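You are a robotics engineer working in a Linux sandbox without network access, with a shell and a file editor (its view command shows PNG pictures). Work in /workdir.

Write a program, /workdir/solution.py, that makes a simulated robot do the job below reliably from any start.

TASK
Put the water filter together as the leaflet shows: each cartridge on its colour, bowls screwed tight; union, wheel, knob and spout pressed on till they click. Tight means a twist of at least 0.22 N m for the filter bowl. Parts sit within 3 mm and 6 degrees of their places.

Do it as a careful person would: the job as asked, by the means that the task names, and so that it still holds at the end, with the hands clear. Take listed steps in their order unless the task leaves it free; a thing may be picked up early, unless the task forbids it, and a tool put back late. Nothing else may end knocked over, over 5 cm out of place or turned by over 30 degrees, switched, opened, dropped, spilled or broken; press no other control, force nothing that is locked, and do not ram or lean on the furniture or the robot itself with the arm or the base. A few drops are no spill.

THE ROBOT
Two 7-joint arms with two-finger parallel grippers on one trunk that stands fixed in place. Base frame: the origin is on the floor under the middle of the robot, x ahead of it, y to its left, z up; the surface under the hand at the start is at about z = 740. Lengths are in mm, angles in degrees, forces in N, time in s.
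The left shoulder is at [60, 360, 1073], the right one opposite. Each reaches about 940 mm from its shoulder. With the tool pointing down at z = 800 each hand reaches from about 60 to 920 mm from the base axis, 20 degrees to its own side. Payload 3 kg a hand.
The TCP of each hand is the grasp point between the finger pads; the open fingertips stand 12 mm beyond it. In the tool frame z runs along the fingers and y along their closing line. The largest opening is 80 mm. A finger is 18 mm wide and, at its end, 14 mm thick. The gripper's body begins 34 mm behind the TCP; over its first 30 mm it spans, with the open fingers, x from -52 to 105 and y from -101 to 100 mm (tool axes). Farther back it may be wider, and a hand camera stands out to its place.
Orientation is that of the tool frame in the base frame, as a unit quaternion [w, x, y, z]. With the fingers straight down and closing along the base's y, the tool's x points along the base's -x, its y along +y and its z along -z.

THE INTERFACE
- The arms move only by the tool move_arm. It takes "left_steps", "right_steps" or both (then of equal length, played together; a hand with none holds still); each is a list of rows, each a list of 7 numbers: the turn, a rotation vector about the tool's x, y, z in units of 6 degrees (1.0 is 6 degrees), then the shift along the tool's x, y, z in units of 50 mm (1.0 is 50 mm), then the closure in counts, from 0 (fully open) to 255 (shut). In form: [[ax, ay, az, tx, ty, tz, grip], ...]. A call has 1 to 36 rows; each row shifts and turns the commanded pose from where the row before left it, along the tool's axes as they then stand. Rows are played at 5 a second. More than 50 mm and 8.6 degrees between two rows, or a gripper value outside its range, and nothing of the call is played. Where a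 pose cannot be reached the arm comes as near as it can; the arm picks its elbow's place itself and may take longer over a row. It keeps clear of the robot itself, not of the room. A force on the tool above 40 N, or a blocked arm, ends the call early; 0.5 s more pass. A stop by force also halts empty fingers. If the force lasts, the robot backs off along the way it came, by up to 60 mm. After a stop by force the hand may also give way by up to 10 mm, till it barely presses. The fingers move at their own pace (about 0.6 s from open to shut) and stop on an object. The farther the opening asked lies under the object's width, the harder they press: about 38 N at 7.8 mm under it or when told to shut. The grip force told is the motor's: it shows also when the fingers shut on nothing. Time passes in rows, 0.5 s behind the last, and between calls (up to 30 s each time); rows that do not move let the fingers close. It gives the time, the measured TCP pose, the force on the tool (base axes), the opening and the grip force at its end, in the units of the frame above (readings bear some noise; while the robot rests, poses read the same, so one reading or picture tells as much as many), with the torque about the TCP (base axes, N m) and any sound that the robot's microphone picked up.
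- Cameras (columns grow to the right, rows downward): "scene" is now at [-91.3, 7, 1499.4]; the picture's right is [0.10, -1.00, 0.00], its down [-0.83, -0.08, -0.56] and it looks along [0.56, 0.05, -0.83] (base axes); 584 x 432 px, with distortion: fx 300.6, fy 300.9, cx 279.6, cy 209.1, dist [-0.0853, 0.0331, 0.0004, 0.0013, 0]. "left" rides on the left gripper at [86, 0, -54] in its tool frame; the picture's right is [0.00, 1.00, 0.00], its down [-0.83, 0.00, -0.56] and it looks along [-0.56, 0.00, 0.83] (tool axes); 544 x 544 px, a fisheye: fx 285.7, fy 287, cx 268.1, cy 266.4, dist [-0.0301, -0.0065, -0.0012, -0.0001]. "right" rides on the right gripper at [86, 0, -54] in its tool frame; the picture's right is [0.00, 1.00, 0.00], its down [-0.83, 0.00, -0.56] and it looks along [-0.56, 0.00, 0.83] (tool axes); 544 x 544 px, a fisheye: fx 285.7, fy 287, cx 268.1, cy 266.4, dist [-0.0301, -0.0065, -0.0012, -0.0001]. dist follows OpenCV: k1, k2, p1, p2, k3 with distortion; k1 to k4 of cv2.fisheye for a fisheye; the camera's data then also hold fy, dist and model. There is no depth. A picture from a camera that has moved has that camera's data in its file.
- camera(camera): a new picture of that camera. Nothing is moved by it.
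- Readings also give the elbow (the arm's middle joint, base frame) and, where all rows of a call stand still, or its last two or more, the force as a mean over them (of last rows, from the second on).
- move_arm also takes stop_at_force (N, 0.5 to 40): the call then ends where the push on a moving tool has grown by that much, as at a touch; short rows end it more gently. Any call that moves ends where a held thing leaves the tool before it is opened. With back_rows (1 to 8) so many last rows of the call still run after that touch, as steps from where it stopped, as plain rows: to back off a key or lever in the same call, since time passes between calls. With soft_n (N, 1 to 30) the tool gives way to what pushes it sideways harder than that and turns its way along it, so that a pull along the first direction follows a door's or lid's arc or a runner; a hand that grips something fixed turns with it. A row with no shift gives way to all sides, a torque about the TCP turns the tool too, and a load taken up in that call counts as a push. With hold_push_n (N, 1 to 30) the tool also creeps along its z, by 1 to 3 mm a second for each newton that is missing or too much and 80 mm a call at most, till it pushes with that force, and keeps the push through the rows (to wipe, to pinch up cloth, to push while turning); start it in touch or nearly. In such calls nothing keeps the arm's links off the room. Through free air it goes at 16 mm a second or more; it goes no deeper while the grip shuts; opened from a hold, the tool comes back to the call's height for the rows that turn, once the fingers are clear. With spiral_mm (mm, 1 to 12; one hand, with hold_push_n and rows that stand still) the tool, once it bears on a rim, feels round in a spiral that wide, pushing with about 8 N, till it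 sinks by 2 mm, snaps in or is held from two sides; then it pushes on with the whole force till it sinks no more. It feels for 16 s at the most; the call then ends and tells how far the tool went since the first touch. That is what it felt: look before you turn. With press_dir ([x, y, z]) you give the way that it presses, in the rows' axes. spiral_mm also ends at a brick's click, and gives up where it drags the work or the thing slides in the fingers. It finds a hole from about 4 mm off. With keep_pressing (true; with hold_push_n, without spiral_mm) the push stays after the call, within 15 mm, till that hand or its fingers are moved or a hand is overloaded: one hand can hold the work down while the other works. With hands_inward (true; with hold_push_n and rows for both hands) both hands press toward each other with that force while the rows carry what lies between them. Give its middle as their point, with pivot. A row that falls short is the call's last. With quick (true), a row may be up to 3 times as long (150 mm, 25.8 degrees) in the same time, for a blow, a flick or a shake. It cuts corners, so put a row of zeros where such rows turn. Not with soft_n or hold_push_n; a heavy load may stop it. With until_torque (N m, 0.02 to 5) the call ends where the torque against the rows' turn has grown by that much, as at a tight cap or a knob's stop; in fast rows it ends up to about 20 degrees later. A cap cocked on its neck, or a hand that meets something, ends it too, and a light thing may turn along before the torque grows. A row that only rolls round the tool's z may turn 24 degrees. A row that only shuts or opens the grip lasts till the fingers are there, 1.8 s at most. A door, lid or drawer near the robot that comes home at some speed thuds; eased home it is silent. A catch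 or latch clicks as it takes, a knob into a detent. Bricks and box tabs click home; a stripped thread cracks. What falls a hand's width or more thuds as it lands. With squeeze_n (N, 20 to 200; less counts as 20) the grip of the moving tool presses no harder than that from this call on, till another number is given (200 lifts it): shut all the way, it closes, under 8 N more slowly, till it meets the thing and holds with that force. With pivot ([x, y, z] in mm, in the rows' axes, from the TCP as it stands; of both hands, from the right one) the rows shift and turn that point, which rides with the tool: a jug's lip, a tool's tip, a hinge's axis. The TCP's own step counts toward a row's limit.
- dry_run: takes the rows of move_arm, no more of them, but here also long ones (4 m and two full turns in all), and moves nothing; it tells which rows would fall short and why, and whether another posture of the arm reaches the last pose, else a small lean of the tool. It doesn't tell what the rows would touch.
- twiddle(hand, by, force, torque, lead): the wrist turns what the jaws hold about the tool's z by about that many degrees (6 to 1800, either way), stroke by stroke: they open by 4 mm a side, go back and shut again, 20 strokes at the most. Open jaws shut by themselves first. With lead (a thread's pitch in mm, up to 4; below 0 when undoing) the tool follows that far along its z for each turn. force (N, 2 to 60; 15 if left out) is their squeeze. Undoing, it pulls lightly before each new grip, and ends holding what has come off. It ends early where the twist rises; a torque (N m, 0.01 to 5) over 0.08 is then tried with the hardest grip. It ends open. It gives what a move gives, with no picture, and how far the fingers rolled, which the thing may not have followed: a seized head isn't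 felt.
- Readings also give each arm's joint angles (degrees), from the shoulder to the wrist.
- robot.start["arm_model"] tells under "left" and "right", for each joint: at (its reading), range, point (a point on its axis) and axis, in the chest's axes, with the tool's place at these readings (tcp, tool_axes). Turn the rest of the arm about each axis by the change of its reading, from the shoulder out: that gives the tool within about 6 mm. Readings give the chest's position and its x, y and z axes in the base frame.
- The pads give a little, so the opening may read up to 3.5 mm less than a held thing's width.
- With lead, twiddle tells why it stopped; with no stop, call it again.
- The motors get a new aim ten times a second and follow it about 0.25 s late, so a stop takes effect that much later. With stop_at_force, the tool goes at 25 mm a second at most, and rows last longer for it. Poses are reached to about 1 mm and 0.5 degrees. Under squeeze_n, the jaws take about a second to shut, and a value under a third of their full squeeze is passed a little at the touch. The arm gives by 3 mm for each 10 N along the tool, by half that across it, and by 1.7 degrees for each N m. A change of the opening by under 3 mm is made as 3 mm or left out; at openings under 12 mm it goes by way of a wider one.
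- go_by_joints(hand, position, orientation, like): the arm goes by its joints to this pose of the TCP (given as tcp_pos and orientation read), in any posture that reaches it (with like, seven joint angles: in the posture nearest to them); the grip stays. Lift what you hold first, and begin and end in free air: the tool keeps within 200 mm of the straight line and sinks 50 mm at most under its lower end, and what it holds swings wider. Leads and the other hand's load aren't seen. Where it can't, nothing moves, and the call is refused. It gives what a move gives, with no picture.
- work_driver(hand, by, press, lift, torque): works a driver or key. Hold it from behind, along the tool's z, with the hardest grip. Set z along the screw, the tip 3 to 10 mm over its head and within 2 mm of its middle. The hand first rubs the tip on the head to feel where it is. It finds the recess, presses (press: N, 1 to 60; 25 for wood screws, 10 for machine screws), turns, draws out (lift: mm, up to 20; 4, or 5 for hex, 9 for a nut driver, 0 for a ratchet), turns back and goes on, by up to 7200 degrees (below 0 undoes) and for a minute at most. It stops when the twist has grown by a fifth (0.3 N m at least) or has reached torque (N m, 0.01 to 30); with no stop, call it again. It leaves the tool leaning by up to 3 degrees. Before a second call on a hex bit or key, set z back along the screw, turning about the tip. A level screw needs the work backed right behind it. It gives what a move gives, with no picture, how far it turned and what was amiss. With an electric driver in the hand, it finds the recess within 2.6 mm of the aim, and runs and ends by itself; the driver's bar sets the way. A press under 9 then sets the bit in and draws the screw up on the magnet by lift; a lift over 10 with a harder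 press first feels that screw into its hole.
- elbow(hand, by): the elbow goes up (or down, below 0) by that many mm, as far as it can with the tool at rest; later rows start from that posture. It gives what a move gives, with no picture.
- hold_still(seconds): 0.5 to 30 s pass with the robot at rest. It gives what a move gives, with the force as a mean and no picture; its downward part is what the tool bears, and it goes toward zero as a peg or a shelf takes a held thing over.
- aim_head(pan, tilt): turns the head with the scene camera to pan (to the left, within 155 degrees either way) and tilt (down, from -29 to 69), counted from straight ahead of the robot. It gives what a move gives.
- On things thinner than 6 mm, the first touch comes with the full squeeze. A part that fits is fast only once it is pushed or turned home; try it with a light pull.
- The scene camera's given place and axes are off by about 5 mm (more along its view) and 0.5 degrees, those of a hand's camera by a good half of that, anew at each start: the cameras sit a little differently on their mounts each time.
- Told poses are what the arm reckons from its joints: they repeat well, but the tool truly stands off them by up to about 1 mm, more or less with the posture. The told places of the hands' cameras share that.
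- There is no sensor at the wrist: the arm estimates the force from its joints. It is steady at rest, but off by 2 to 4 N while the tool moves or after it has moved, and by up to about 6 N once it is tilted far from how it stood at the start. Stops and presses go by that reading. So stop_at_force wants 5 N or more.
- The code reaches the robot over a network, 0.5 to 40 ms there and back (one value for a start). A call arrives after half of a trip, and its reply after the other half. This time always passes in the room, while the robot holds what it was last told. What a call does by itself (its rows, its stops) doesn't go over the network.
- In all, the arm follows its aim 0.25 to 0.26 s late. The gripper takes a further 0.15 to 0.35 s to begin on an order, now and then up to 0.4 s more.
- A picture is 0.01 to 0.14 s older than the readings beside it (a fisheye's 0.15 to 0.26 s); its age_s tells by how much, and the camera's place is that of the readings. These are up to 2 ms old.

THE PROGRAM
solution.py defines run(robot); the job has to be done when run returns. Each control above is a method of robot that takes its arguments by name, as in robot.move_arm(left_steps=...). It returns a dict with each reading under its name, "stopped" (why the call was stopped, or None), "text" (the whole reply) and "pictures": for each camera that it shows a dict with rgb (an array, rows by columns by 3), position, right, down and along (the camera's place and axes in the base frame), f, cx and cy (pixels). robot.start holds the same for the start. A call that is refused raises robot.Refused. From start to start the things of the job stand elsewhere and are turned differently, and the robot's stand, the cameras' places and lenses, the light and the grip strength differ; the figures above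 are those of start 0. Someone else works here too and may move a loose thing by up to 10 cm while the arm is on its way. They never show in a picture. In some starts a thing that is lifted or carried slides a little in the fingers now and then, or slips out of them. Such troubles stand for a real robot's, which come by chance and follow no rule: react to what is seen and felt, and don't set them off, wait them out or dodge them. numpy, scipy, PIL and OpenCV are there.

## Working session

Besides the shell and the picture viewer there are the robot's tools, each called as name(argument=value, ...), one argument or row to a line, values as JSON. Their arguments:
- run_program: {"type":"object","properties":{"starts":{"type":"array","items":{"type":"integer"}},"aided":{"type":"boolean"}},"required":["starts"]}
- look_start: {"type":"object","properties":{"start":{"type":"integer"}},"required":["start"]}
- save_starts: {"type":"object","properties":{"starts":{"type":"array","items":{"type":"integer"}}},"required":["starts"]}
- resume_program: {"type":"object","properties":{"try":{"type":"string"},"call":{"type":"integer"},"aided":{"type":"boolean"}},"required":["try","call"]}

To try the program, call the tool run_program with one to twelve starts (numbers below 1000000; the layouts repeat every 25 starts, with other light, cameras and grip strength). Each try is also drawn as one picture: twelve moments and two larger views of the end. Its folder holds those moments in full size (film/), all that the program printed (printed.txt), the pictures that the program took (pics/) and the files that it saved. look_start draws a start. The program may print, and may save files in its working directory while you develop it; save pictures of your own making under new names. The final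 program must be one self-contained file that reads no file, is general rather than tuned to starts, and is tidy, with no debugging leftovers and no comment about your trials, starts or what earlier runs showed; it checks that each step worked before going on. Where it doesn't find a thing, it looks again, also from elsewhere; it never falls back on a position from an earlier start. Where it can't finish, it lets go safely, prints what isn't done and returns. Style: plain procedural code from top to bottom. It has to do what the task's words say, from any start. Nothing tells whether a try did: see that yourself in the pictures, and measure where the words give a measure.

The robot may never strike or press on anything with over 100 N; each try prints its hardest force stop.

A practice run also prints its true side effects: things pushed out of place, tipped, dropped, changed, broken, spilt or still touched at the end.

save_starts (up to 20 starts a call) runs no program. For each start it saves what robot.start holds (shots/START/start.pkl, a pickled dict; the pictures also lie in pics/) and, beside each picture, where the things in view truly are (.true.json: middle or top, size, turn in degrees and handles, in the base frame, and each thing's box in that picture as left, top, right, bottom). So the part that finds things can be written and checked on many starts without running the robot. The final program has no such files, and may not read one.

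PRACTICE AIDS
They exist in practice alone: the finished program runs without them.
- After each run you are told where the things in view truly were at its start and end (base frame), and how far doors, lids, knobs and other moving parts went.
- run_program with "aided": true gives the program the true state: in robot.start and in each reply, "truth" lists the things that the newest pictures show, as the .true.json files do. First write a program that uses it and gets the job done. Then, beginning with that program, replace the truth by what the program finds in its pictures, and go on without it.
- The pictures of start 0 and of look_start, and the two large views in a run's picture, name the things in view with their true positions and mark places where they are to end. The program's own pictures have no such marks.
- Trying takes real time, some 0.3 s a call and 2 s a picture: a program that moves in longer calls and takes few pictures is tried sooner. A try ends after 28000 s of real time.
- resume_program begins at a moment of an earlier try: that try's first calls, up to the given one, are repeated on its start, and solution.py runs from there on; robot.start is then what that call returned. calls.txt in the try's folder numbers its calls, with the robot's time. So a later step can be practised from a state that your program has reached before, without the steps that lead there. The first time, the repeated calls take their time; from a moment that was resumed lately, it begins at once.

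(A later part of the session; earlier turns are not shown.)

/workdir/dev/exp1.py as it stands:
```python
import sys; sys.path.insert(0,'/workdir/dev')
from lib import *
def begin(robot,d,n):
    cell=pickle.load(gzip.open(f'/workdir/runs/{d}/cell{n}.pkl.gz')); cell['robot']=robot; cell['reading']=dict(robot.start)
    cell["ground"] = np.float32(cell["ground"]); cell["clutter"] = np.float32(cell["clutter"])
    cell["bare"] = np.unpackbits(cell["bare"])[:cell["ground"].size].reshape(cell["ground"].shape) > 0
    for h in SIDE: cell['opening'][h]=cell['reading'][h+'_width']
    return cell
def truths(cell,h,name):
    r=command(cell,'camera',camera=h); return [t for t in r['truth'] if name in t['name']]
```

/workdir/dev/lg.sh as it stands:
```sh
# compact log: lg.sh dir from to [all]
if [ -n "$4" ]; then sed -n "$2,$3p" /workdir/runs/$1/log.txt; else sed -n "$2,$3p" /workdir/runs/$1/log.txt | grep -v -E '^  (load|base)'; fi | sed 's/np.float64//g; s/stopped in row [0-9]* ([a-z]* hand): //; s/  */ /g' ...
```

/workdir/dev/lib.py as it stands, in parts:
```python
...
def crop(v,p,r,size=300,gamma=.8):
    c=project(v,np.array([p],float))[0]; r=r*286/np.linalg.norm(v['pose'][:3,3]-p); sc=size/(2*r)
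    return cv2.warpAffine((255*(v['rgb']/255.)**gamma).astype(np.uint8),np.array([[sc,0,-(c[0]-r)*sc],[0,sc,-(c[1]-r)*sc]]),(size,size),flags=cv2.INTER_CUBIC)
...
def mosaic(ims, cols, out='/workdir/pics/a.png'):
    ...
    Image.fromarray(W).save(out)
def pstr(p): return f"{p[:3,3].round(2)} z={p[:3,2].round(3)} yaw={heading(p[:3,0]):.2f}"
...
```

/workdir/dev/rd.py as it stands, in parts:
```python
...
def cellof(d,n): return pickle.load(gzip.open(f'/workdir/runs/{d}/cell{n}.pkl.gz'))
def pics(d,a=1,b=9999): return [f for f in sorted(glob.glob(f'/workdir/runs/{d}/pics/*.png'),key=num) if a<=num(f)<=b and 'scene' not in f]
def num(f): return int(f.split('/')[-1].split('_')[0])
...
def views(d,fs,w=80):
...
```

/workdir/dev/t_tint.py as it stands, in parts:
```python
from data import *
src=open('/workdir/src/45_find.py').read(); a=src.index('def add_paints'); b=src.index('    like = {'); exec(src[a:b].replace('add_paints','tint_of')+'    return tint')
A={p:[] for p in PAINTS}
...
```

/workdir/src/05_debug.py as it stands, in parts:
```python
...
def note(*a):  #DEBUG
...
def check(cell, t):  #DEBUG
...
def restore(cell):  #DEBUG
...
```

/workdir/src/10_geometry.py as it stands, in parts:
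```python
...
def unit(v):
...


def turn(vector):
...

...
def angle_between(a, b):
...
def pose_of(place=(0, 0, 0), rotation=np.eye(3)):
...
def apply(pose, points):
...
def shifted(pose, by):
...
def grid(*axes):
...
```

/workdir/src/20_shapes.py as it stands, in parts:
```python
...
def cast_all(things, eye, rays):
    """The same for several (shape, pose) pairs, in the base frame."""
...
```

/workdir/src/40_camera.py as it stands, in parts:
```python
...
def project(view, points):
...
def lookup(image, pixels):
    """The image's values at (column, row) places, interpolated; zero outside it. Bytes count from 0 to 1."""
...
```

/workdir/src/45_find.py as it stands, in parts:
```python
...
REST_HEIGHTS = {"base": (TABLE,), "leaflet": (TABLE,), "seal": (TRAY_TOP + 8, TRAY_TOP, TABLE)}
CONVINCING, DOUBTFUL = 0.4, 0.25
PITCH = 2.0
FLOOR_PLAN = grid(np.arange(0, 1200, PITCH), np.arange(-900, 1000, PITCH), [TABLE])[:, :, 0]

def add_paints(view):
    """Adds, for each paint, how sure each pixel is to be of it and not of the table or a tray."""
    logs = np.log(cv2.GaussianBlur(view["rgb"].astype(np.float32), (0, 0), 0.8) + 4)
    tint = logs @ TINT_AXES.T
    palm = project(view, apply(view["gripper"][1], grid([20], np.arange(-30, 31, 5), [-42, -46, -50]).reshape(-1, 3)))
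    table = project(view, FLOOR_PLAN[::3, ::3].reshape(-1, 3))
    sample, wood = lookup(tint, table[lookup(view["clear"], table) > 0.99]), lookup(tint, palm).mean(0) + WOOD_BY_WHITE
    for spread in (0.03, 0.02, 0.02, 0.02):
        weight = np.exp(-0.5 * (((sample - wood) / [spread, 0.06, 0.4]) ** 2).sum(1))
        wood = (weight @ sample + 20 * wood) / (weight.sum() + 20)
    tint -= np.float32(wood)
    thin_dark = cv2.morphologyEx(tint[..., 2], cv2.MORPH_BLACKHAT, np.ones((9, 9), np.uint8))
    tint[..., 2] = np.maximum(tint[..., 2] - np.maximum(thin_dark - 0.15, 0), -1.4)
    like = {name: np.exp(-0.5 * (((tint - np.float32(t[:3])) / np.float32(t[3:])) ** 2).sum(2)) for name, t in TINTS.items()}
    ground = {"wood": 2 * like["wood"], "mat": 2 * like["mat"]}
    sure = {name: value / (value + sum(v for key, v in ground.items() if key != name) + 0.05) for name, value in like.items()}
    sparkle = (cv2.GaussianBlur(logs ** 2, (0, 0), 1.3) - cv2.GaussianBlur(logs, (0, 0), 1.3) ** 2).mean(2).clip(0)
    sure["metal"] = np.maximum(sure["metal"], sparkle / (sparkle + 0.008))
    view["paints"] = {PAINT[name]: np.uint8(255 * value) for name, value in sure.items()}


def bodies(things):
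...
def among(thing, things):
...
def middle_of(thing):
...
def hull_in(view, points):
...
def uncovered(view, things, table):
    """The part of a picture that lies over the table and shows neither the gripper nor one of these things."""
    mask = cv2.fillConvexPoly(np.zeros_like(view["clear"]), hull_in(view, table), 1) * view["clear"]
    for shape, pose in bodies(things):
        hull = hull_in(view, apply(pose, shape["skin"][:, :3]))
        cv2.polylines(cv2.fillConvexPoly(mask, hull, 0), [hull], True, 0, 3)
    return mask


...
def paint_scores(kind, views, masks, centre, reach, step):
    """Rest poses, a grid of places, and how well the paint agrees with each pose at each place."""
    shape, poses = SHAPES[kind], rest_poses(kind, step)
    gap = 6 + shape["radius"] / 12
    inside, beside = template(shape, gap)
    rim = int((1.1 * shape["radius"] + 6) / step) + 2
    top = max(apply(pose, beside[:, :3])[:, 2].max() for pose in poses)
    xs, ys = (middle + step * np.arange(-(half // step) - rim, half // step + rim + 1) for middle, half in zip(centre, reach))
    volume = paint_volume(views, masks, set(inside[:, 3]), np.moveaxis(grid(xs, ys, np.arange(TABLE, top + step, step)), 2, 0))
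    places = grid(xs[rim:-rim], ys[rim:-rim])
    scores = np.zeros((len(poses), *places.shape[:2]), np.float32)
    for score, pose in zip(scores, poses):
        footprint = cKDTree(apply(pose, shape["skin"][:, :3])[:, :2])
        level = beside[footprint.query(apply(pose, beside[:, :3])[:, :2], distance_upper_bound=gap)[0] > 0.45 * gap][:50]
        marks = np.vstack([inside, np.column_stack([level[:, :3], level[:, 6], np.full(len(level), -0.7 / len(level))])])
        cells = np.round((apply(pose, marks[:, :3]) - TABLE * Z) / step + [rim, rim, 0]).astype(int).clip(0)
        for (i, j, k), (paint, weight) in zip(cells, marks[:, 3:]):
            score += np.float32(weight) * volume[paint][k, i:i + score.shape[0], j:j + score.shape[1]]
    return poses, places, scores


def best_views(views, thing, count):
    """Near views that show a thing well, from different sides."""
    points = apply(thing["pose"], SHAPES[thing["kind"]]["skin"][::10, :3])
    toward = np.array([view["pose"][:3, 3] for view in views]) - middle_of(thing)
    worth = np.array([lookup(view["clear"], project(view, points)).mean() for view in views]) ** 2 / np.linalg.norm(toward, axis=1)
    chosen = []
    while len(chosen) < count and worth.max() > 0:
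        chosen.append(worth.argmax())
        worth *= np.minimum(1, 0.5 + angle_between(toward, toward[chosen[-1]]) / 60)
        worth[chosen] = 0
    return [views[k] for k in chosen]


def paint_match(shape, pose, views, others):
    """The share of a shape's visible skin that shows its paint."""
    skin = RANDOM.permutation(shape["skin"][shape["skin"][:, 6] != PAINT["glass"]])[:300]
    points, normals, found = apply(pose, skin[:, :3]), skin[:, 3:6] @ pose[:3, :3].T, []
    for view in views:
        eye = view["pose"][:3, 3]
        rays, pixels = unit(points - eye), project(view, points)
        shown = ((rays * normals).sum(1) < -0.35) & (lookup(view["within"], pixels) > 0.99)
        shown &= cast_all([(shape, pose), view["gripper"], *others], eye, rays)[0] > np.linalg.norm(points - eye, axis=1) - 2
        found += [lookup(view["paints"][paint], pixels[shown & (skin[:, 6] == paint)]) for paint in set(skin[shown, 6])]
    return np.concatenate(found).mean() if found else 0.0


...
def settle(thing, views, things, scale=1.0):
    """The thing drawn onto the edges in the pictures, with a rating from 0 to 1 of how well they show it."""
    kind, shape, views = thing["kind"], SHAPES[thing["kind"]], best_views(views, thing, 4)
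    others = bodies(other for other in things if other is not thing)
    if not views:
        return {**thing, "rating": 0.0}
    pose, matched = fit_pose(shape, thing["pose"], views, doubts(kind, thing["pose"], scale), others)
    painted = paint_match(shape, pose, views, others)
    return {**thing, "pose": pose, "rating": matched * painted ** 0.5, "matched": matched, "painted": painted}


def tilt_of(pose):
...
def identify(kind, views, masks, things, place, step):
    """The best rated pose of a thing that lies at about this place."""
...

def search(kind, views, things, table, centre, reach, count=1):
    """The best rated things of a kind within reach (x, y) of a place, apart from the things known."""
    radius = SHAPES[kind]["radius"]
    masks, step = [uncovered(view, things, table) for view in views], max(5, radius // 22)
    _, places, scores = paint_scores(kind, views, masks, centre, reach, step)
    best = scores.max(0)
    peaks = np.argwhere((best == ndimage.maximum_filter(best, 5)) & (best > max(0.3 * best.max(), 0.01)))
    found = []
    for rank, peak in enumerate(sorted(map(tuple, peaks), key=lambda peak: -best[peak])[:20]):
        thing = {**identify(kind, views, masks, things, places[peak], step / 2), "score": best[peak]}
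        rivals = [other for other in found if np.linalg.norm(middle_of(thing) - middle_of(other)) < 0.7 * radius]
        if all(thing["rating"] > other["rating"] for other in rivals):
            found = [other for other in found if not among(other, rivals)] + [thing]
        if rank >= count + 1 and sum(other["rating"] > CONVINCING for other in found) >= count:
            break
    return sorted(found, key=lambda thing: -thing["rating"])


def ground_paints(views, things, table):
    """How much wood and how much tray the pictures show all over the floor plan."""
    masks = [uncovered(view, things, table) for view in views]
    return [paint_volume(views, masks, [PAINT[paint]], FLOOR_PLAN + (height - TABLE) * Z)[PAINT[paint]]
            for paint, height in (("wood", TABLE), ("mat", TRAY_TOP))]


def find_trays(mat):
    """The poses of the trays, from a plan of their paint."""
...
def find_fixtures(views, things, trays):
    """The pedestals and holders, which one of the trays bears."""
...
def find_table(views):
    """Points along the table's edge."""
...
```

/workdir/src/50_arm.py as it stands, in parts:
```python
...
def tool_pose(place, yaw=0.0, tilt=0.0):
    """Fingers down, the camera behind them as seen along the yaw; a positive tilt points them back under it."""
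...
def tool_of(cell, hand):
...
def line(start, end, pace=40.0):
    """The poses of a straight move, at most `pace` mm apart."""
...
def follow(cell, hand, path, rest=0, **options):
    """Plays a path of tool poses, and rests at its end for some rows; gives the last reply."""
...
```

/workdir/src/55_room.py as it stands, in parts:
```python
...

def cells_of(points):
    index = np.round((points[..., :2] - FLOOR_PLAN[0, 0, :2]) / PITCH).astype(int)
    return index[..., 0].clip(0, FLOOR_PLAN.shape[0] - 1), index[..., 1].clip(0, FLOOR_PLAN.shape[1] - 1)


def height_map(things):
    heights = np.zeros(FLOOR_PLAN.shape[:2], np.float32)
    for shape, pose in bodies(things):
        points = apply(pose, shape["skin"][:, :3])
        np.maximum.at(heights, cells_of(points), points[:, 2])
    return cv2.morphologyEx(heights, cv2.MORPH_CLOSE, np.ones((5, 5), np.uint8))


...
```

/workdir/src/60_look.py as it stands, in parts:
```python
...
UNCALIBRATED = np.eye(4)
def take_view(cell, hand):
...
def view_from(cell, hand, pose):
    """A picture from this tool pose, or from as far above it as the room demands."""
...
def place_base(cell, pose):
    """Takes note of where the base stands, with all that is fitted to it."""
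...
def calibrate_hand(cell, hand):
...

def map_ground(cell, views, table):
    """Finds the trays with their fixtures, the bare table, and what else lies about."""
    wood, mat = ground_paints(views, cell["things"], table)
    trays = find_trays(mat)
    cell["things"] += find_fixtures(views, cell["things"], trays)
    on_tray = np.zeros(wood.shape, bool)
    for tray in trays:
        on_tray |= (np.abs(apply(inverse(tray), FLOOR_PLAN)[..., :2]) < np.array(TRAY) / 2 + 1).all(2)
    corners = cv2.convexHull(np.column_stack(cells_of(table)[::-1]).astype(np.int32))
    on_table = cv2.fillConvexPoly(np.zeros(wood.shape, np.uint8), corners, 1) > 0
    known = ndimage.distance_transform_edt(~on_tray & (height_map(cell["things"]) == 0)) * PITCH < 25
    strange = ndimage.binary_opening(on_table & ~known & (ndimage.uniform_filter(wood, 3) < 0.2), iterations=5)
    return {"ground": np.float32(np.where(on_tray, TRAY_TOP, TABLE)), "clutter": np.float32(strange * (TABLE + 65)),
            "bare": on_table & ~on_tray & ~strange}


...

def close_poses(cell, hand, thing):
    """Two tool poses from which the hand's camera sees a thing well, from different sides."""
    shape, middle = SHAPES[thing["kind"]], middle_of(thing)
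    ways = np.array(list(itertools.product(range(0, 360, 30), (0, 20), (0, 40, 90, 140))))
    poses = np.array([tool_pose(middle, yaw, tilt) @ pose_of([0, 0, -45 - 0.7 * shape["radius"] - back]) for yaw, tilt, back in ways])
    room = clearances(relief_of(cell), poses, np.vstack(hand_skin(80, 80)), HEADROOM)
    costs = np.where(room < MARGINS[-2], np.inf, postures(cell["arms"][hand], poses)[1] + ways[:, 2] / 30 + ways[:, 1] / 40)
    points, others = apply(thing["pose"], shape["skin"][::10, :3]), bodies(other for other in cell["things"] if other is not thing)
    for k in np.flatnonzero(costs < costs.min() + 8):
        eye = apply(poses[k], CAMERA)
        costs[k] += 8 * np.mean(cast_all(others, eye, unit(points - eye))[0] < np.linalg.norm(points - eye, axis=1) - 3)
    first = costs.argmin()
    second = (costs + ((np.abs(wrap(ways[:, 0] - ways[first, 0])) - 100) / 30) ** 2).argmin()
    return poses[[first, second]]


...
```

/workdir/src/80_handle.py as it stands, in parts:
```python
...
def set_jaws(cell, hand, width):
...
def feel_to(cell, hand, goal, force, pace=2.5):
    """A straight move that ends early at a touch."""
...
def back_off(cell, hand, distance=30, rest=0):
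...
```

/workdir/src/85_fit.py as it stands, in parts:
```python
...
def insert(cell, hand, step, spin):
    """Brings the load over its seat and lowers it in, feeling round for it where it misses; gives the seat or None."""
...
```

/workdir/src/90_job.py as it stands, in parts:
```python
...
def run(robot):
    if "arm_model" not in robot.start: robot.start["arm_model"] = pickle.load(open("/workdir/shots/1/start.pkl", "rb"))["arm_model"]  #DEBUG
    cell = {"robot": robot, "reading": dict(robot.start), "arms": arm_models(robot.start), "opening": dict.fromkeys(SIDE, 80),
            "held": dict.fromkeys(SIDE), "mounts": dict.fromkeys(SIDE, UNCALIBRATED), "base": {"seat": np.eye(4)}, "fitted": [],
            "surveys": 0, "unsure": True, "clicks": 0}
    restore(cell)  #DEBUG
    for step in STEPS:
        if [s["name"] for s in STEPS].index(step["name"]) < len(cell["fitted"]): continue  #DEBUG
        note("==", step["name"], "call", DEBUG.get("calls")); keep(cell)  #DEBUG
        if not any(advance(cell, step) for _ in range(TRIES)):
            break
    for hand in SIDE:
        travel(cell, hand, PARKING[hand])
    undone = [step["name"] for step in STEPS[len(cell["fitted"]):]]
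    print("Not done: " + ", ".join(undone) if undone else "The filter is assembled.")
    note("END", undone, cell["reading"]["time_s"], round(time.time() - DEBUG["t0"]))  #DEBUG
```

resume_program(
  try="028_start1",
  call=147,
)

```text
start 1: the program crashed; ended at 324 s after 10 calls; force stops 0; side effects: none; picture: runs/030_start1/film.png
truly, at the start (base frame, mm): filter base middle [470.0, 67.0, 770.0], turned 9.0 degrees; bowl seal middle [417.0, 287.0, 758.0], turned -88.0 degrees; sediment cartridge middle [502.0, 465.0, 790.0], turned 139.0 degrees; centring disc middle [415.0, 365.0, 760.0], turned -88.0 degrees; bowl seal middle [502.0, 289.0, 758.0], turned -88.0 degrees; carbon cartridge middle [624.0, 464.0, 790.0], turned -88.0 degrees; centring disc middle [326.0, 362.0, 759.0], turned 43.0 degrees; bowl seal middle [587.0, 291.0, 758.0], turned -88.0 degrees; mineral cartridge middle [421.0, 477.0, 790.0], turned -47.0 degrees; centring disc middle [561.0, 360.0, 759.0], turned 86.0 degrees; inlet strainer middle [514.0, 354.0, 764.0], turned 76.0 degrees; filter bowl middle [353.0, -234.0, 776.0], turned 35.0 degrees; filter bowl middle [488.0, -389.0, 776.0], turned -147.0 degrees; filter bowl middle [596.0, -289.0, 777.0], turned 74.0 degrees; hose union middle [341.0, 455.0, 764.0], turned 109.0 degrees; month wheel middle [504.0, -283.0, 756.0], turned -133.0 degrees
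truly, at the end (base frame, mm): filter base middle [470.0, 67.0, 770.0], turned 9.0 degrees; bowl seal middle [374.0, 84.0, 777.0], turned 146.0 degrees; sediment cartridge middle [502.0, 465.0, 790.0], turned 139.0 degrees; centring disc middle [415.0, 365.0, 760.0], turned -88.0 degrees; bowl seal middle [466.0, 97.0, 777.0], turned -154.0 degrees; carbon cartridge middle [624.0, 465.0, 790.0], turned -88.0 degrees; centring disc middle [326.0, 362.0, 759.0], turned 43.0 degrees; bowl seal middle [587.0, 291.0, 758.0], turned -88.0 degrees; mineral cartridge middle [421.0, 477.0, 790.0], turned -47.0 degrees; centring disc middle [561.0, 360.0, 759.0], turned 86.0 degrees; inlet strainer middle [514.0, 354.0, 764.0], turned 76.0 degrees; filter bowl middle [353.0, -234.0, 776.0], turned 35.0 degrees; filter bowl middle [488.0, -389.0, 776.0], turned -147.0 degrees; filter bowl middle [596.0, -289.0, 777.0], turned 74.0 degrees; hose union middle [341.0, 455.0, 764.0], turned 109.0 degrees; month wheel middle [504.0, -283.0, 756.0], turned -133.0 degrees
Traceback (most recent call last):
  File "solution.py", line 12, in run
    back_off(cell,h,35,rest=4); note([(t['centre'],t['tilt']) for t in truths(cell,h,'seal')])
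                                                                       ~~~~~~^^^^^^^^^^^^^^^
  File "/workdir/dev/exp1.py", line 10, in truths
    r=command(cell,'camera',camera=h); return [t for t in r['truth'] if name in t['name']]
                                                          ~^^^^^^^^^
KeyError: 'truth'
```

```bash
cd /workdir && cut -c1-250 runs/030_start1/log.txt; tail -3 runs/030_start1/printed.txt
```

```text
  base [1.4 1.2 0.8] 0.2 [0.7, 0.7]
[ 0.4 -0.3 16.4] [-0.6, 2.4, 8.1] 52.0 312.3 None
[ 0.4 -0.4 16.1] [-1.3, 4.9, 15.0] 52.0 315.4 None
[ 0.2 -0.5 15.9] [-3.4, 4.1, 22.0] 52.0 318.6 None
[-0.  -0.8 -0.9] [-5.4, 4.0, 26.1] 52.2 321.7 None
    r=command(cell,'camera',camera=h); return [t for t in r['truth'] if name in t['name']]
                                                          ~^^^^^^^^^
KeyError: 'truth'
```

```bash
cd /workdir
cat > solution.py <<'E'
import sys; sys.path.insert(0,'/workdir/dev')
from exp1 import *
def run(robot):
    cell=begin(robot,'028_start1',11); h='right'
    thing=[t for t in cell['things'] if t['kind']=='bowl' and 'seat' not in t][0]
    t0=tool_of(cell,h); rng=np.random.default_rng(1)
    def bowl(): return min(truths(cell,h,'bowl'),key=lambda t:np.linalg.norm(np.array(t['centre'])-middle_of(thing)))
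    for k,hh in enumerate([57]*5+[90]*7+[97]*7):
        v=take_view(cell,h); thing.update(settle(thing,[v],cell['things'],1))
        c=apply(thing['pose'],[0,0,hh]); c[2]=776.5; g=pose_of(c,t0[:3,:3]); set_jaws(cell,h,72)
        follow(cell,h,line(tool_of(cell,h),shifted(g,Z*50))+line(shifted(g,Z*50),g,8)); set_jaws(cell,h,0); w=cell['reading'][h+'_width']
        up=pose_of(c+Z*25,g[:3,:3]@turn(X*rng.uniform(-6,6)))
        follow(cell,h,line(g,up,8),rest=8); tilt=bowl()['tilt']; w2=cell['reading'][h+'_width']
        feel_to(cell,h,shifted(up,-Z*30),6,2.5); set_jaws(cell,h,71); back_off(cell,h,45,rest=3); b=bowl()
        note(hh,w,w2,tilt,b['centre'],'STUCK' if b['centre'][2]>790 else '')
        if b['centre'][2]>790:
            feel_to(cell,h,shifted(tool_of(cell,h),-Z*50),10,3); set_jaws(cell,h,0); set_jaws(cell,h,80); back_off(cell,h,45,rest=3); b=bowl(); note('  regrip',b['centre'])
        if b['centre'][2]>790:
            feel_to(cell,h,shifted(tool_of(cell,h),-Z*60),25,3); back_off(cell,h,45,rest=3); b=bowl(); note('  pushed',b['centre'])
        if b['centre'][2]>790: break
        follow(cell,h,line(tool_of(cell,h),pose_of(tool_of(cell,h)[:3,3]+Z*15,t0[:3,:3])),rest=4)
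E
```

```text
(no output)
```

resume_program(
  try="028_start1",
  call=504,
  aided=true,
)

```text
start 1: the program ran to its end; ended at 1545 s after 209 calls; force stops 0; side effects: none; picture: runs/031_start1/film.png
truly, at the start (base frame, mm): filter base middle [470.0, 67.0, 770.0], turned 9.0 degrees; bowl seal middle [417.0, 287.0, 758.0], turned -88.0 degrees; sediment cartridge middle [502.0, 465.0, 790.0], turned 139.0 degrees; centring disc middle [415.0, 365.0, 760.0], turned -88.0 degrees; bowl seal middle [502.0, 289.0, 758.0], turned -88.0 degrees; carbon cartridge middle [624.0, 464.0, 790.0], turned -88.0 degrees; centring disc middle [326.0, 362.0, 759.0], turned 43.0 degrees; bowl seal middle [587.0, 291.0, 758.0], turned -88.0 degrees; mineral cartridge middle [421.0, 477.0, 790.0], turned -47.0 degrees; centring disc middle [561.0, 360.0, 759.0], turned 86.0 degrees; inlet strainer middle [514.0, 354.0, 764.0], turned 76.0 degrees; filter bowl middle [353.0, -234.0, 776.0], turned 35.0 degrees; filter bowl middle [488.0, -389.0, 776.0], turned -147.0 degrees; filter bowl middle [596.0, -289.0, 777.0], turned 74.0 degrees; hose union middle [341.0, 455.0, 764.0], turned 109.0 degrees; month wheel middle [504.0, -283.0, 756.0], turned -133.0 degrees
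truly, at the end (base frame, mm): filter base middle [468.0, 67.0, 770.0], turned 9.0 degrees; bowl seal middle [373.0, 83.0, 777.0], turned 146.0 degrees; sediment cartridge middle [373.0, 82.0, 817.0], turned 133.0 degrees; centring disc middle [555.0, 111.0, 859.0], turned -4.0 degrees; bowl seal middle [464.0, 96.0, 777.0], turned -154.0 degrees; carbon cartridge middle [464.0, 97.0, 817.0], turned -139.0 degrees; bowl seal middle [556.0, 111.0, 777.0], turned -171.0 degrees; mineral cartridge middle [555.0, 111.0, 817.0], turned -108.0 degrees; inlet strainer middle [514.0, 354.0, 764.0], turned 76.0 degrees; filter bowl middle [464.0, 97.0, 837.0], turned -133.0 degrees; filter bowl middle [511.0, -397.0, 776.0], turned -168.0 degrees; filter bowl middle [373.0, 82.0, 837.0], turned -9.0 degrees; hose union middle [341.0, 455.0, 764.0], turned 109.0 degrees; month wheel middle [504.0, -283.0, 756.0], turned -134.0 degrees; flow knob middle [497.0, -205.0, 760.0], turned 147.0 degrees; swan spout middle [400.0, -328.0, 814.0], turned -101.0 degrees
```

```bash
cd /workdir && cut -c1-200 runs/031_start1/log.txt
```

```text
57 55.8 55.8 90 [492.0, -385.0, 776.0] 
57 55.6 55.6 90 [501.0, -380.0, 776.0] 
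57 55.5 55.5 90 [503.0, -391.0, 776.0] 
57 55.6 55.6 90 [508.0, -392.0, 776.0] 
57 55.9 55.9 89 [508.0, -392.0, 776.0] 
90 55.6 55.6 90 [510.0, -393.0, 776.0] 
90 55.9 55.9 89 [513.0, -393.0, 776.0] 
90 56.4 56.4 90 [513.0, -393.0, 776.0] 
90 56.9 56.9 89 [513.0, -393.0, 776.0] 
90 56.9 56.9 91 [511.0, -395.0, 776.0] 
90 56.9 56.9 90 [512.0, -394.0, 776.0] 
90 57.1 57.1 90 [513.0, -394.0, 776.0] 
97 56.1 56.1 90 [513.0, -394.0, 776.0] 
97 56.1 56.1 89 [515.0, -394.0, 776.0] 
97 56.2 56.2 90 [514.0, -395.0, 776.0] 
97 56.2 56.2 90 [515.0, -395.0, 776.0] 
97 56.4 56.4 90 [512.0, -395.0, 776.0] 
97 56.2 56.2 91 [512.0, -397.0, 776.0] 
97 56.5 56.5 90 [511.0, -397.0, 776.0] 
```

```bash
cd /workdir/dev && cat > t_x.py <<'E'
from rd import *
d='028_start3'; V=views(d,pics(d,1,20)+pics(d,40,64)+pics(d,84,112)); print(len(V),[num(v['name']) for v in V])
cell=cellof(d,1); things=[t for t in cell['things'] if t['kind'] not in('spout','strainer')]; table=find_table(V)
wood,mat=ground_paints(V,things,table); trays=find_trays(mat); print([pstr(t) for t in trays])
masks=[uncovered(v,things,table) for v in V]
poses,places,scores=paint_scores('spout',V,masks,(table[:,0].min()+300,81),(310,680),5); best=scores.max(0)
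peaks=np.argwhere((best==ndimage.maximum_filter(best,5))&(best>.3*best.max())); peaks=sorted(map(tuple,peaks),key=lambda p:-best[p])
print([(places[p].round().tolist(),round(float(best[p]),2),round(tilt_of(poses[scores[:,p[0],p[1]].argmax()]))) for p in peaks[:24]])
t=min(trays,key=lambda t:t[1,3]); ims=[]
for s in (1,-1):
    p=apply(t,[-60*s,-47*s,0]); print(p); f=identify('spout',V,masks,things,p,2.5); print(middle_of(f).round(),f['rating'],f['matched'],f['painted'])
    i=np.argmin(np.abs(places[:,0,0]-p[0])); j=np.argmin(np.abs(places[0,:,1]-p[1])); print(best[i-7:i+8,j-7:j+8].max())
    for v in best_views(V,{'kind':'spout','pose':pose_of(p)},3): 
        ims.append(crop(v,p+Z*60,90,200)); w=dict(v,rgb=np.dstack([v['paints'][PAINT['metal']]]*3)); ims.append(crop(w,p+Z*60,90,200))
mosaic(ims,6)
E
python t_x.py
```

```text
28 [4, 6, 9, 11, 15, 18, 20, 44, 46, 49, 51, 54, 56, 59, 61, 64, 86, 88, 90, 93, 95, 97, 100, 102, 104, 107, 109, 111]
['[520.02 380.54 748.  ] z=[0. 0. 1.] yaw=2.20', '[ 546. -259.  748.] z=[0. 0. 1.] yaw=0.00']
[([286.0, -359.0], 0.45, 0), ([296.0, -334.0], 0.42, 0), ([471.0, 746.0], 0.42, 90), ([281.0, -284.0], 0.41, 0), ([276.0, -239.0], 0.41, 0), ([301.0, -454.0], 0.41, 0), ([411.0, 761.0], 0.4, 90), ([291.0, -404.0], 0.37, 0), ([286.0, -204.0], 0.37, 0), ([276.0, -189.0], 0.36, 0), ([306.0, -484.0], 0.36, 0), ([421.0, 726.0], 0.36, 0), ([441.0, 741.0], 0.35, 0), ([546.0, 756.0], 0.35, 90), ([501.0, 761.0], 0.34, 90), ([466.0, 716.0], 0.34, 0), ([461.0, 691.0], 0.34, 0), ([541.0, 696.0], 0.34, 90), ([291.0, -99.0], 0.33, 0), ([561.0, 696.0], 0.33, 90), ([276.0, -159.0], 0.33, 0), ([356.0, 761.0], 0.32, 90), ([456.0, -309.0], 0.32, 0), ([306.0, -229.0], 0.32, 0)]
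[ 486. -306.  748.]
[ 470. -285.  813.] 0.2554323088849196 0.38246673660199687 0.44603023
0.31921762
[ 606. -212.  748.]
[ 619. -224.  805.] 0.10211457733723514 0.16088115486859408 0.40287018
0.13048598
```

View /workdir/pics/a.png

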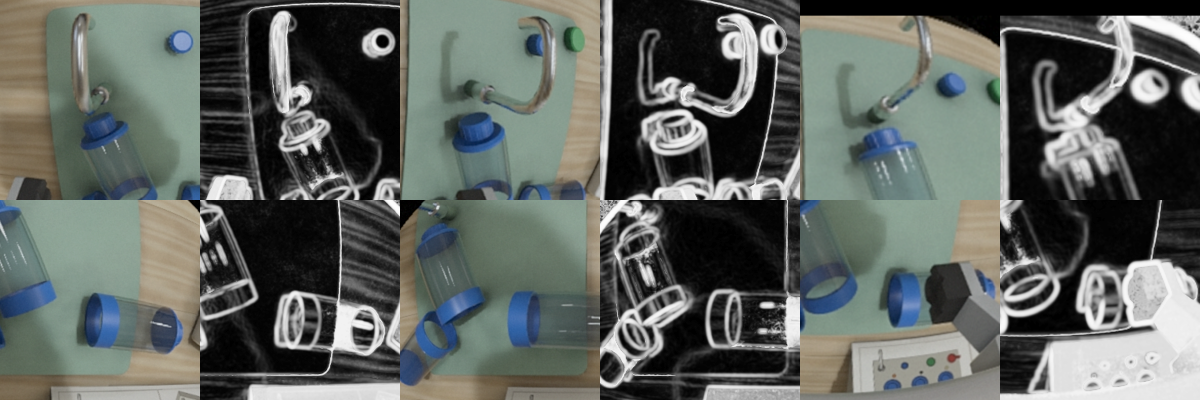

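```bash
cd /workdir && python - <<'E'
p='src/45_find.py'; s=open(p).read()
s=s.replace('''np.full(len(level), -0.7 / len(level))''','''np.full(len(level), -bias / len(level))''')
s=s.replace('''    gap = 6 + shape["radius"] / 12
''','''    gap, bias = 6 + shape["radius"] / 12, 1.0 if kind in SHINY else 0.7
''')
s=s.replace('''CONVINCING, DOUBTFUL = 0.4, 0.25
''','''SHINY = ("spout", "strainer")
CONVINCING, DOUBTFUL = 0.4, 0.25
''')
s=s.replace('''    others = bodies(other for other in things if other is not thing)
    if not views:''','''    others = [(SHAPES[other["kind"]], thing["pose"] @ other["seat"] if kind == "base" and "seat" in other else other["pose"])
              for other in things if other is not thing]
    if not views:''')
a=s.index('def search(kind'); b=s.index('def ground_paints')
s=s[:a]+'''def search(kind, views, things, table, likely, count=1):
    """The most credible things of a kind apart from those known, given a plan of how likely each place is."""
    radius, area = SHAPES[kind]["radius"], FLOOR_PLAN[likely > 0][:, :2]
    masks, step = [uncovered(view, things if kind != "base" else [], table) for view in views], max(5, radius // 22)
    _, places, scores = paint_scores(kind, views, masks, (area.max(0) + area.min(0)) / 2, np.ptp(area, axis=0) / 2, step)
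    best = scores.max(0) * likely[cells_of(places)] ** 2
    peaks = np.argwhere((best == ndimage.maximum_filter(best, 5)) & (best > max(0.3 * best.max(), 0.01)))
    found = []
    for rank, peak in enumerate(sorted(map(tuple, peaks), key=lambda peak: -best[peak])[:20]):
        thing = identify(kind, views, masks, things, places[peak], step / 2)
        thing["credit"] = thing["rating"] * likely[cells_of(middle_of(thing))]
        rivals = [other for other in found if np.linalg.norm(middle_of(thing) - middle_of(other)) < 0.7 * radius]
        if all(thing["credit"] > other["credit"] for other in rivals):
            found = [other for other in found if not among(other, rivals)] + [thing]
        if rank >= count + 1 and sum(other["credit"] > CONVINCING for other in found) >= count:
            break
    found.sort(key=lambda thing: -thing["credit"])
    note(kind, [check(DEBUG["cell"], t) + f" c{t['credit']:.2f}" for t in found[:count + 1]])  #DEBUG
    return [thing for thing in found[:count] if thing["credit"] > 0.8 * DOUBTFUL]


'''+s[b:]
s=s.replace('''def add_paints(view):''','''def cells_of(points):
    index = np.round((points[..., :2] - FLOOR_PLAN[0, 0, :2]) / PITCH).astype(int)
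    return index[..., 0].clip(0, FLOOR_PLAN.shape[0] - 1), index[..., 1].clip(0, FLOOR_PLAN.shape[1] - 1)


def add_paints(view):''')
s=s.replace('''hull_in(view, table), 1) * view["clear"]''','''hull_in(view, table + 12 * unit(table.mean(0) - table)), 1) * view["clear"]''')
open(p,'w').write(s)
p='src/55_room.py'; s=open(p).read()
a=s.index('def cells_of'); b=s.index('def height_map'); s=s[:a]+s[b:]
open(p,'w').write(s)
p='src/60_look.py'; s=open(p).read()
a=s.index('def map_ground'); b=s.index('def close_poses')
s=s[:a]+'''def distance_to(area):
    return ndimage.distance_transform_edt(~area) * PITCH


def area_of(corners):
    hull = cv2.convexHull(np.column_stack(cells_of(corners)[::-1]).astype(np.int32))
    return cv2.fillConvexPoly(np.zeros(FLOOR_PLAN.shape[:2], np.uint8), hull, 1) > 0


def find_parts(cell, views, table, earlier):
    """Finds the trays and the loose parts, which are likeliest near them or near their last places, and maps the rest."""
    wood, mat = ground_paints(views, cell["things"], table)
    trays, on_table, on_tray = find_trays(mat), area_of(table), np.zeros(wood.shape, bool)
    for tray in trays:
        on_tray |= area_of(apply(tray, grid([-1, 1], [-1, 1], [0]).reshape(-1, 3) * [*TRAY, 0] / 2))
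    likely = np.clip(1.6 - distance_to(on_tray | (height_map([cell["base"], *earlier]) > 0)) / 200, 0.5, 1) * on_table
    likely[distance_to(height_map([cell["base"]]) > 0) > 700] = 0
    wanted = [step["kind"] for step in STEPS[len(cell["fitted"]):]]
    for kind in ("bowl", "orange", "union", "cream", "black", "seal", "wheel", "knob", "disc", "spout", "strainer"):
        if kind == "spout":
            cell["things"] += find_fixtures(views, cell["things"], trays)
        if kind in wanted:
            cell["things"] += search(kind, views, cell["things"], table, likely, wanted.count(kind))
    known = distance_to(on_tray | (height_map(cell["things"]) > 0)) < 25
    strange = ndimage.binary_opening(on_table & ~known & (ndimage.uniform_filter(wood, 3) < 0.2), iterations=5)
    cell.update(ground=np.float32(np.where(on_tray, TRAY_TOP, TABLE)), clutter=np.float32(strange * (TABLE + 65)),
                bare=on_table & ~on_tray & ~strange)


def survey(cell):
    """Looks over the whole table and finds the base, the leaflet and the parts that aren't fitted yet."""
    earlier = [thing for thing in cell["things"] if thing["kind"] in GRIPS]
    cell.update(things=[], clutter=np.float32(0), ground=np.float32(TABLE + 270))
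    aside = RANDOM.uniform(-25, 25, 2) * min(cell["surveys"], 1)
    cell["surveys"] += 1
    views = [view_from(cell, hand, tool_pose([x + aside[0], SIDE[hand] * y + aside[1], TABLE + 320], 0, tilt))
             for hand in ("right", "left") for x, y, tilt in ((430, 440, 25), (690, 440, 12), (690, 110, 12), (440, 110, 25))]
    table = find_table(views)
    middle = area_of(table) & (np.abs(FLOOR_PLAN[..., 1]) < 400)
    for base in search("base", views, cell["fitted"], table, middle):
        cell["base"].update(base)
        cell["things"] = [cell["base"], *cell["fitted"]]
        place_base(cell, base["pose"])
        cell["things"] += search("leaflet", views, cell["things"], table, middle & (FLOOR_PLAN[..., 0] > base["pose"][0, 3]))
    if not any(thing["kind"] == "leaflet" for thing in cell["things"]):
        return False
    cell["ground"], y = np.float32(TABLE + 130), cell["base"]["pose"][1, 3]
    for hand in ("left", "right"):
        if cell["mounts"][hand] is UNCALIBRATED:
            calibrate_hand(cell, hand)
        stops = np.linspace(max(330, table[:, 0].min() + 40), table[:, 0].min() + 350, 3) + aside[0]
        views += [view_from(cell, hand, tool_pose([ahead, y + SIDE[hand] * out, TABLE + 190], 0, np.interp(ahead, [400, 750], [25, 5])))
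                  for out, order in ((210, -1), (360, 1), (510, -1)) for ahead in stops[::order]]
    for view in views:
        view["pose"] = view["told"] @ cell["mounts"][view["hand"]]
    find_parts(cell, views, find_table(views), earlier)
    return True


'''+s[b:]
open(p,'w').write(s)
p='src/90_job.py'; s=open(p).read()
s=s.replace('"surveys": 0,','"things": [], "surveys": 0,').replace('    restore(cell)  #DEBUG','    restore(cell); DEBUG["cell"] = cell  #DEBUG')
open(p,'w').write(s)
E
cat > dev/t_survey.py <<'E'
# offline survey from a run's pictures: t_survey.py <abs run dir>[:first pic:n fitted]
from rd import *
import lib
arg=sys.argv[1].split('/')[-1].split(':'); d=arg[0]; first,n=(int(arg[1]),int(arg[2])) if len(arg)>1 else (1,0)
def note(*a): print(*a,flush=True)
lib.note=note
st=pickle.load(open(f'/workdir/shots/{int(d.split("start")[1])%25}/start.pkl','rb'))
truth=json.load(open(glob.glob(f'/workdir/shots/{int(d.split("start")[1])%25}/pics/*scene*.true.json')[0])); truth=truth if isinstance(truth,list) else truth.get('things',truth)
V=views(d,pics(d,first)[:38 if n==0 else 26]); H=V[:8]
if n==0: V=V[:8]+V[14:23]+V[29:]
cell=cellof(d,max(n,1)); cell['fitted']=cell['fitted'][:n]; cell['reading']={'truth':truth}; DEBUG['cell']=cell; t0=time.time()
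table=find_table(H); middle=area_of(table)&(np.abs(FLOOR_PLAN[...,1])<400)
base=search('base',H,cell['fitted'],table,middle)[0]; cell['base'].update(base); cell['things']=[cell['base'],*cell['fitted']]; place_base(cell,base['pose'])
cell['things']+=search('leaflet',H,cell['things'],table,middle&(FLOOR_PLAN[...,0]>base['pose'][0,3]))
print(round(time.time()-t0)); find_parts(cell,V,find_table(V),[]); print(round(time.time()-t0))
E
cd dev; export OMP_NUM_THREADS=1 OPENBLAS_NUM_THREADS=1; (python t_survey.py 028_start3 > /tmp/a.txt 2>&1 & python t_survey.py 028_start1 > /tmp/b.txt 2>&1; wait); cat /tmp/a.txt /tmp/b.txt; python -c "
from rd import *
print([num(f) for f in pics('028_start1',655)])"
```

```text
base ['r0.52 d1.2 t0/0 y0 c0.52', 'r0.06 d160.7 t0/0 y173 c0.06']
leaflet ['r0.77 [798, -35, 873] t60 c0.77']
7
bowl ['r0.56 d1.5 t90/91 c0.56', 'r0.55 d1.7 t91/91 c0.55', 'r0.55 d1.0 t90/90 c0.55', 'r0.36 d78.6 t89/90 c0.36']
orange ['r0.59 d1.9 t0/0 c0.59']
union ['r0.67 d1.6 t1/0 y-1 c0.67']
cream ['r0.50 d1.3 t1/0 c0.50']
black ['r0.67 d1.2 t90/90 c0.67', 'r0.08 d439.7 t90/90 c0.08']
seal ['r0.50 d1.4 t1/0 c0.50', 'r0.49 d1.2 t1/0 c0.49', 'r0.49 d1.4 t1/0 c0.49', 'r0.07 d615.8 t1/0 c0.07']
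wheel ['r0.59 d1.7 t2/0 c0.59']
knob ['r0.48 [431, -225, 759] t1 c0.48']
disc ['r0.50 d1.1 t1/0 c0.50', 'r0.38 d1.7 t3/4 c0.38', 'r0.38 d1.4 t3/3 c0.38']
spout ['r0.51 [455, -309, 813] t2 c0.51', 'r0.19 [292, -336, 745] t91 c0.19']
strainer ['r0.60 d1.5 t93/90 c0.60', 'r0.44 d285.5 t88/90 c0.44']
82
base ['r0.47 d1.3 t0/0 y-0 c0.47']
leaflet ['r0.74 [793, 95, 872] t60 c0.74']
7
bowl ['r0.52 d1.1 t90/90 c0.52', 'r0.51 d1.0 t90/90 c0.51', 'r0.51 d0.7 t90/90 c0.51', 'r0.25 d95.7 t90/90 c0.25']
orange ['r0.58 d1.6 t0/0 c0.58']
union ['r0.66 d1.3 t1/0 y0 c0.66']
cream ['r0.47 d1.5 t1/0 c0.47']
black ['r0.61 d2.0 t0/0 c0.61']
seal ['r0.52 d1.1 t1/0 c0.52', 'r0.49 d1.1 t1/0 c0.49', 'r0.46 d0.9 t1/0 c0.46', 'r0.08 d52.4 t1/0 c0.08']
wheel ['r0.51 d1.7 t2/0 c0.51']
knob ['r0.59 [496, -206, 760] t3 c0.59']
disc ['r0.36 d0.6 t2/0 c0.36', 'r0.34 d0.7 t1/3 c0.34', 'r0.34 d0.3 t0/0 c0.34']
spout ['r0.47 [399, -333, 814] t1 c0.47']
strainer ['r0.55 d503.9 t102/0 c0.55', 'r0.41 d2.0 t2/0 c0.41']
66
[656, 658, 664, 666, 672, 675, 677, 679, 682, 686, 688, 690, 692, 695, 697, 699, 701, 704, 706, 708, 710, 714, 716, 718, 720, 723, 725, 727, 729, 732, 734, 736, 738, 741, 743, 745, 747]
```

```bash
cd /workdir/dev && cat > t_x.py <<'E'
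from rd import *
ims=[]
for d in ('028_start1','028_start3'):
    V=views(d,pics(d,1)[:38]); V=V[:8]+V[14:23]+V[29:]; cell=cellof(d,1); DEBUG['cell']={'reading':{}}; table=find_table(V)
    things=[t for t in cell['things'] if t['kind'] not in('spout','strainer') and t not in []] if 0 else [t for t in cell['things'] if t['kind'] not in('spout','strainer')]
    likely=area_of(table)&(np.abs(FLOOR_PLAN[...,1]-70)<560)
    things+=search('spout',V,things,table,likely)
    for t in search('strainer',V,things,table,likely,3):
        print(pstr(t['pose']),t['rating'],t['matched'],t['painted'])
        for v in best_views(V,t,3): ims.append(crop(v,middle_of(t),35,160))
mosaic(ims,6)
E
python t_x.py
```

```text
[514.22 354.18 749.29] z=[-0.023  0.024  0.999] yaw=0.03 0.40553202116106285 0.4710009569923083 0.74132174
[ 738.85 -102.5   748.65] z=[ 0.023 -0.07   0.997] yaw=0.12 0.38559334858378413 0.4174633284324202 0.8531441
[ 365.1  -278.22  743.76] z=[0.127 0.035 0.991] yaw=0.00 0.38264115156647616 0.4511836338788271 0.7192447
[481.57 253.97 748.5 ] z=[ 0.127 -0.991 -0.047] yaw=100.45 0.6032620407416004 0.6772238917905709 0.79350096
[555.32 508.53 747.91] z=[0.998 0.049 0.036] yaw=6.61 0.41467464926084213 0.508438212942818 0.66517913
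[ 319.13 -134.52  741.85] z=[-0.007  1.     0.005] yaw=88.73 0.3619963890761225 0.42119155568124605 0.73866785
```

View /workdir/pics/a.png

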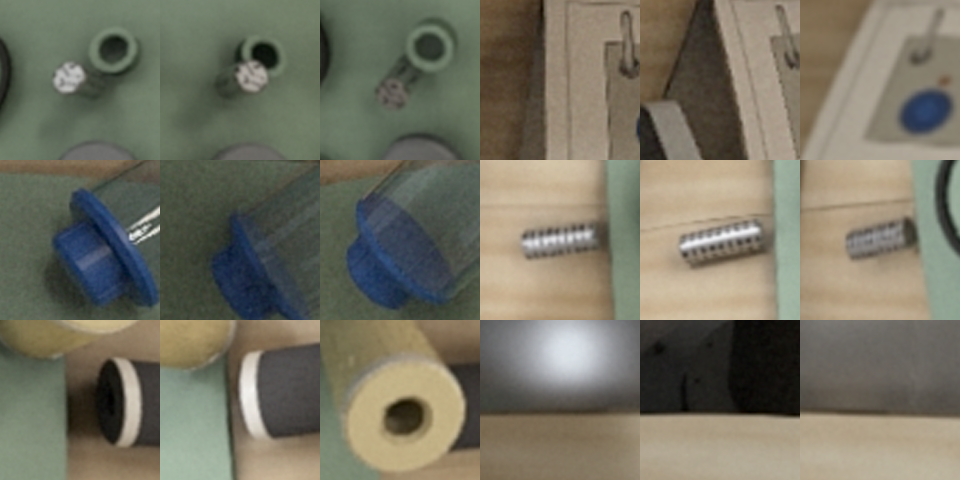

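```bash
cd /workdir && python - <<'E'
p='src/45_find.py'; s=open(p).read()
a=s.index('def best_views'); b=s.index('def paint_match')
s=s[:a]+'''def shown_share(view, points, others):
    """The share of some points that a picture shows, and that other things don't hide."""
    eye, shown = view["pose"][:3, 3], lookup(view["clear"], project(view, points)) > 0.5
    if shown.any():
        shown &= cast_all(others, eye, unit(points - eye))[0] > np.linalg.norm(points - eye, axis=1) - 1
    return shown.mean()


def skin_sample(thing):
    skin = SHAPES[thing["kind"]]["skin"]
    return apply(thing["pose"], skin[::len(skin) // 40 + 1, :3])


def best_views(views, thing, count, others=()):
    """Near views that show a thing well, from different sides."""
    points, toward = skin_sample(thing), np.array([view["pose"][:3, 3] for view in views]) - middle_of(thing)
    worth = np.array([shown_share(view, points, ()) for view in views]) ** 2 / np.linalg.norm(toward, axis=1)
    for rank, k in enumerate(np.argsort(-worth)):
        worth[k] *= 0.1 + shown_share(views[k], points, others) if rank < 2 * count else 0.1
    chosen = []
    while len(chosen) < count and worth.max() > 0:
        chosen.append(worth.argmax())
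        worth *= np.minimum(1, 0.5 + angle_between(toward, toward[chosen[-1]]) / 60)
        worth[chosen] = 0
    return [views[k] for k in chosen]


'''+s[b:]
s=s.replace('''    kind, shape, views = thing["kind"], SHAPES[thing["kind"]], best_views(views, thing, 4)
''','''    kind, shape = thing["kind"], SHAPES[thing["kind"]]
''').replace('''              for other in things if other is not thing]
''','''              for other in things if other is not thing]
    views = best_views(views, thing, 4, others)
''')
s=s.replace('''    best = scores.max(0) * likely''','''    solid = [thing for thing in things if kind != "base" and thing["kind"] not in ("holder", "pedestal")]
    likely = likely * np.where(height_map(solid) > 0, 0.5, 1)
    best = scores.max(0) * likely''')
s=s.replace('''        thing["credit"] = thing["rating"] * likely[cells_of(middle_of(thing))]
''','''        shown = [shown_share(view, skin_sample(thing), bodies(solid)) for view in best_views(views, thing, 4, bodies(solid))]
        thing["credit"] = thing["rating"] * likely[cells_of(middle_of(thing))] * min(1, 0.2 + sum(shown) / 4)
''')
open(p,'w').write(s)
p='src/60_look.py'; s=open(p).read()
s=s.replace("0.5, 1) * on_table\n","0.5, 1) * (distance_to(~on_table) > 12)\n")
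s=s.replace('''    points, others = apply(thing["pose"], shape["skin"][::10, :3]), bodies(''','''    points, others = skin_sample(thing), bodies(''')
open(p,'w').write(s)
E
cd dev; export OMP_NUM_THREADS=1 OPENBLAS_NUM_THREADS=1; (python t_survey.py 028_start3 > /tmp/a.txt 2>&1 & (python t_survey.py 028_start1 > /tmp/b.txt 2>&1; python t_survey.py 028_start1:672:13 >/tmp/c.txt 2>&1); wait); grep -hE "^(base|leaf|spout|strain|disc|bowl|[0-9]|Trace|.*Error)" /tmp/a.txt /tmp/b.txt /tmp/c.txt
```

```text
base ['r0.52 d1.2 t0/0 y0 c0.52', 'r0.09 d132.7 t0/0 y166 c0.09']
leaflet ['r0.77 [798, -35, 873] t60 c0.63']
8
bowl ['r0.56 d1.7 t91/91 c0.56', 'r0.56 d1.5 t90/91 c0.56', 'r0.55 d1.0 t90/90 c0.55', 'r0.36 d78.5 t89/90 c0.36']
disc ['r0.50 d1.1 t1/0 c0.50', 'r0.38 d1.6 t2/4 c0.38', 'r0.38 d1.3 t5/3 c0.38']
spout ['r0.51 [455, -309, 813] t1 c0.51', 'r0.18 [302, -336, 746] t90 c0.18']
strainer ['r0.59 d1.1 t91/90 c0.59', 'r0.43 d285.9 t90/90 c0.42']
85
base ['r0.48 d1.0 t0/0 y-0 c0.48']
leaflet ['r0.74 [793, 95, 872] t60 c0.57']
7
bowl ['r0.52 d1.1 t90/90 c0.52', 'r0.51 d0.8 t90/90 c0.51', 'r0.50 d0.9 t90/90 c0.50', 'r0.25 d95.7 t91/90 c0.25']
disc ['r0.38 d2.1 t2/0 c0.38', 'r0.34 d0.8 t2/3 c0.34', 'r0.33 d0.4 t0/0 c0.33']
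spout ['r0.46 [399, -333, 814] t1 c0.46']
strainer ['r0.41 d2.0 t2/0 c0.41', 'r0.32 d640.7 t77/0 c0.15']
69
Traceback (most recent call last):
FileNotFoundError: [Errno 2] No such file or directory: '/workdir/runs/028_start1/cell13.pkl.gz'
```

```bash
cd /workdir && python - <<'E'
p='src/45_find.py'; s=open(p).read()
s=s.replace('''    sparkle = (cv2.GaussianBlur(logs ** 2, (0, 0), 1.3) - cv2.GaussianBlur(logs, (0, 0), 1.3) ** 2).mean(2).clip(0)
    sure["metal"] = np.maximum(sure["metal"], sparkle / (sparkle + 0.008))
''','''    smooth = cv2.GaussianBlur(tint[..., 2], (0, 0), 1.5)
    steps = 4.5 * sum(slope ** 2 for slope in np.gradient(smooth))
    sparkle = cv2.GaussianBlur((cv2.GaussianBlur(tint[..., 2] ** 2, (0, 0), 1.5) - smooth ** 2 - steps).clip(0), (0, 0), 1)
    sure["metal"] = np.maximum(sure["metal"], sparkle / (sparkle + 0.005))
''').replace('''cv2.GaussianBlur(tint[..., 2], (0, 0), 1.5)
    steps''','''cv2.GaussianBlur(logs[..., 1], (0, 0), 1.5)
    steps''').replace('''cv2.GaussianBlur(tint[..., 2] ** 2''','''cv2.GaussianBlur(logs[..., 1] ** 2''')
open(p,'w').write(s)
E
cd dev; cat > t_x.py <<'E'
from rd import *
ims=[]
for d,P in (('028_start1',([514,354,764.],[399,-333,814.])),('028_start3',([483,238,747.],[570,510,748.],[455,-309,813.]))):
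    V=views(d,pics(d,1)[:38]); V=V[:8]+V[14:23]+V[29:]
    for p in P:
        p=np.array(p); r=40 if p[2]<800 else 80
        for v in best_views(V,{'kind':'strainer','pose':pose_of(p)},2):
            ims.append(crop(v,p,r,150)); w=dict(v,rgb=np.dstack([v['paints'][PAINT['metal']]]*3)); ims.append(crop(w,p,r,150,1))
mosaic(ims,8)
E
python t_x.py
```

```text
(no output)
```

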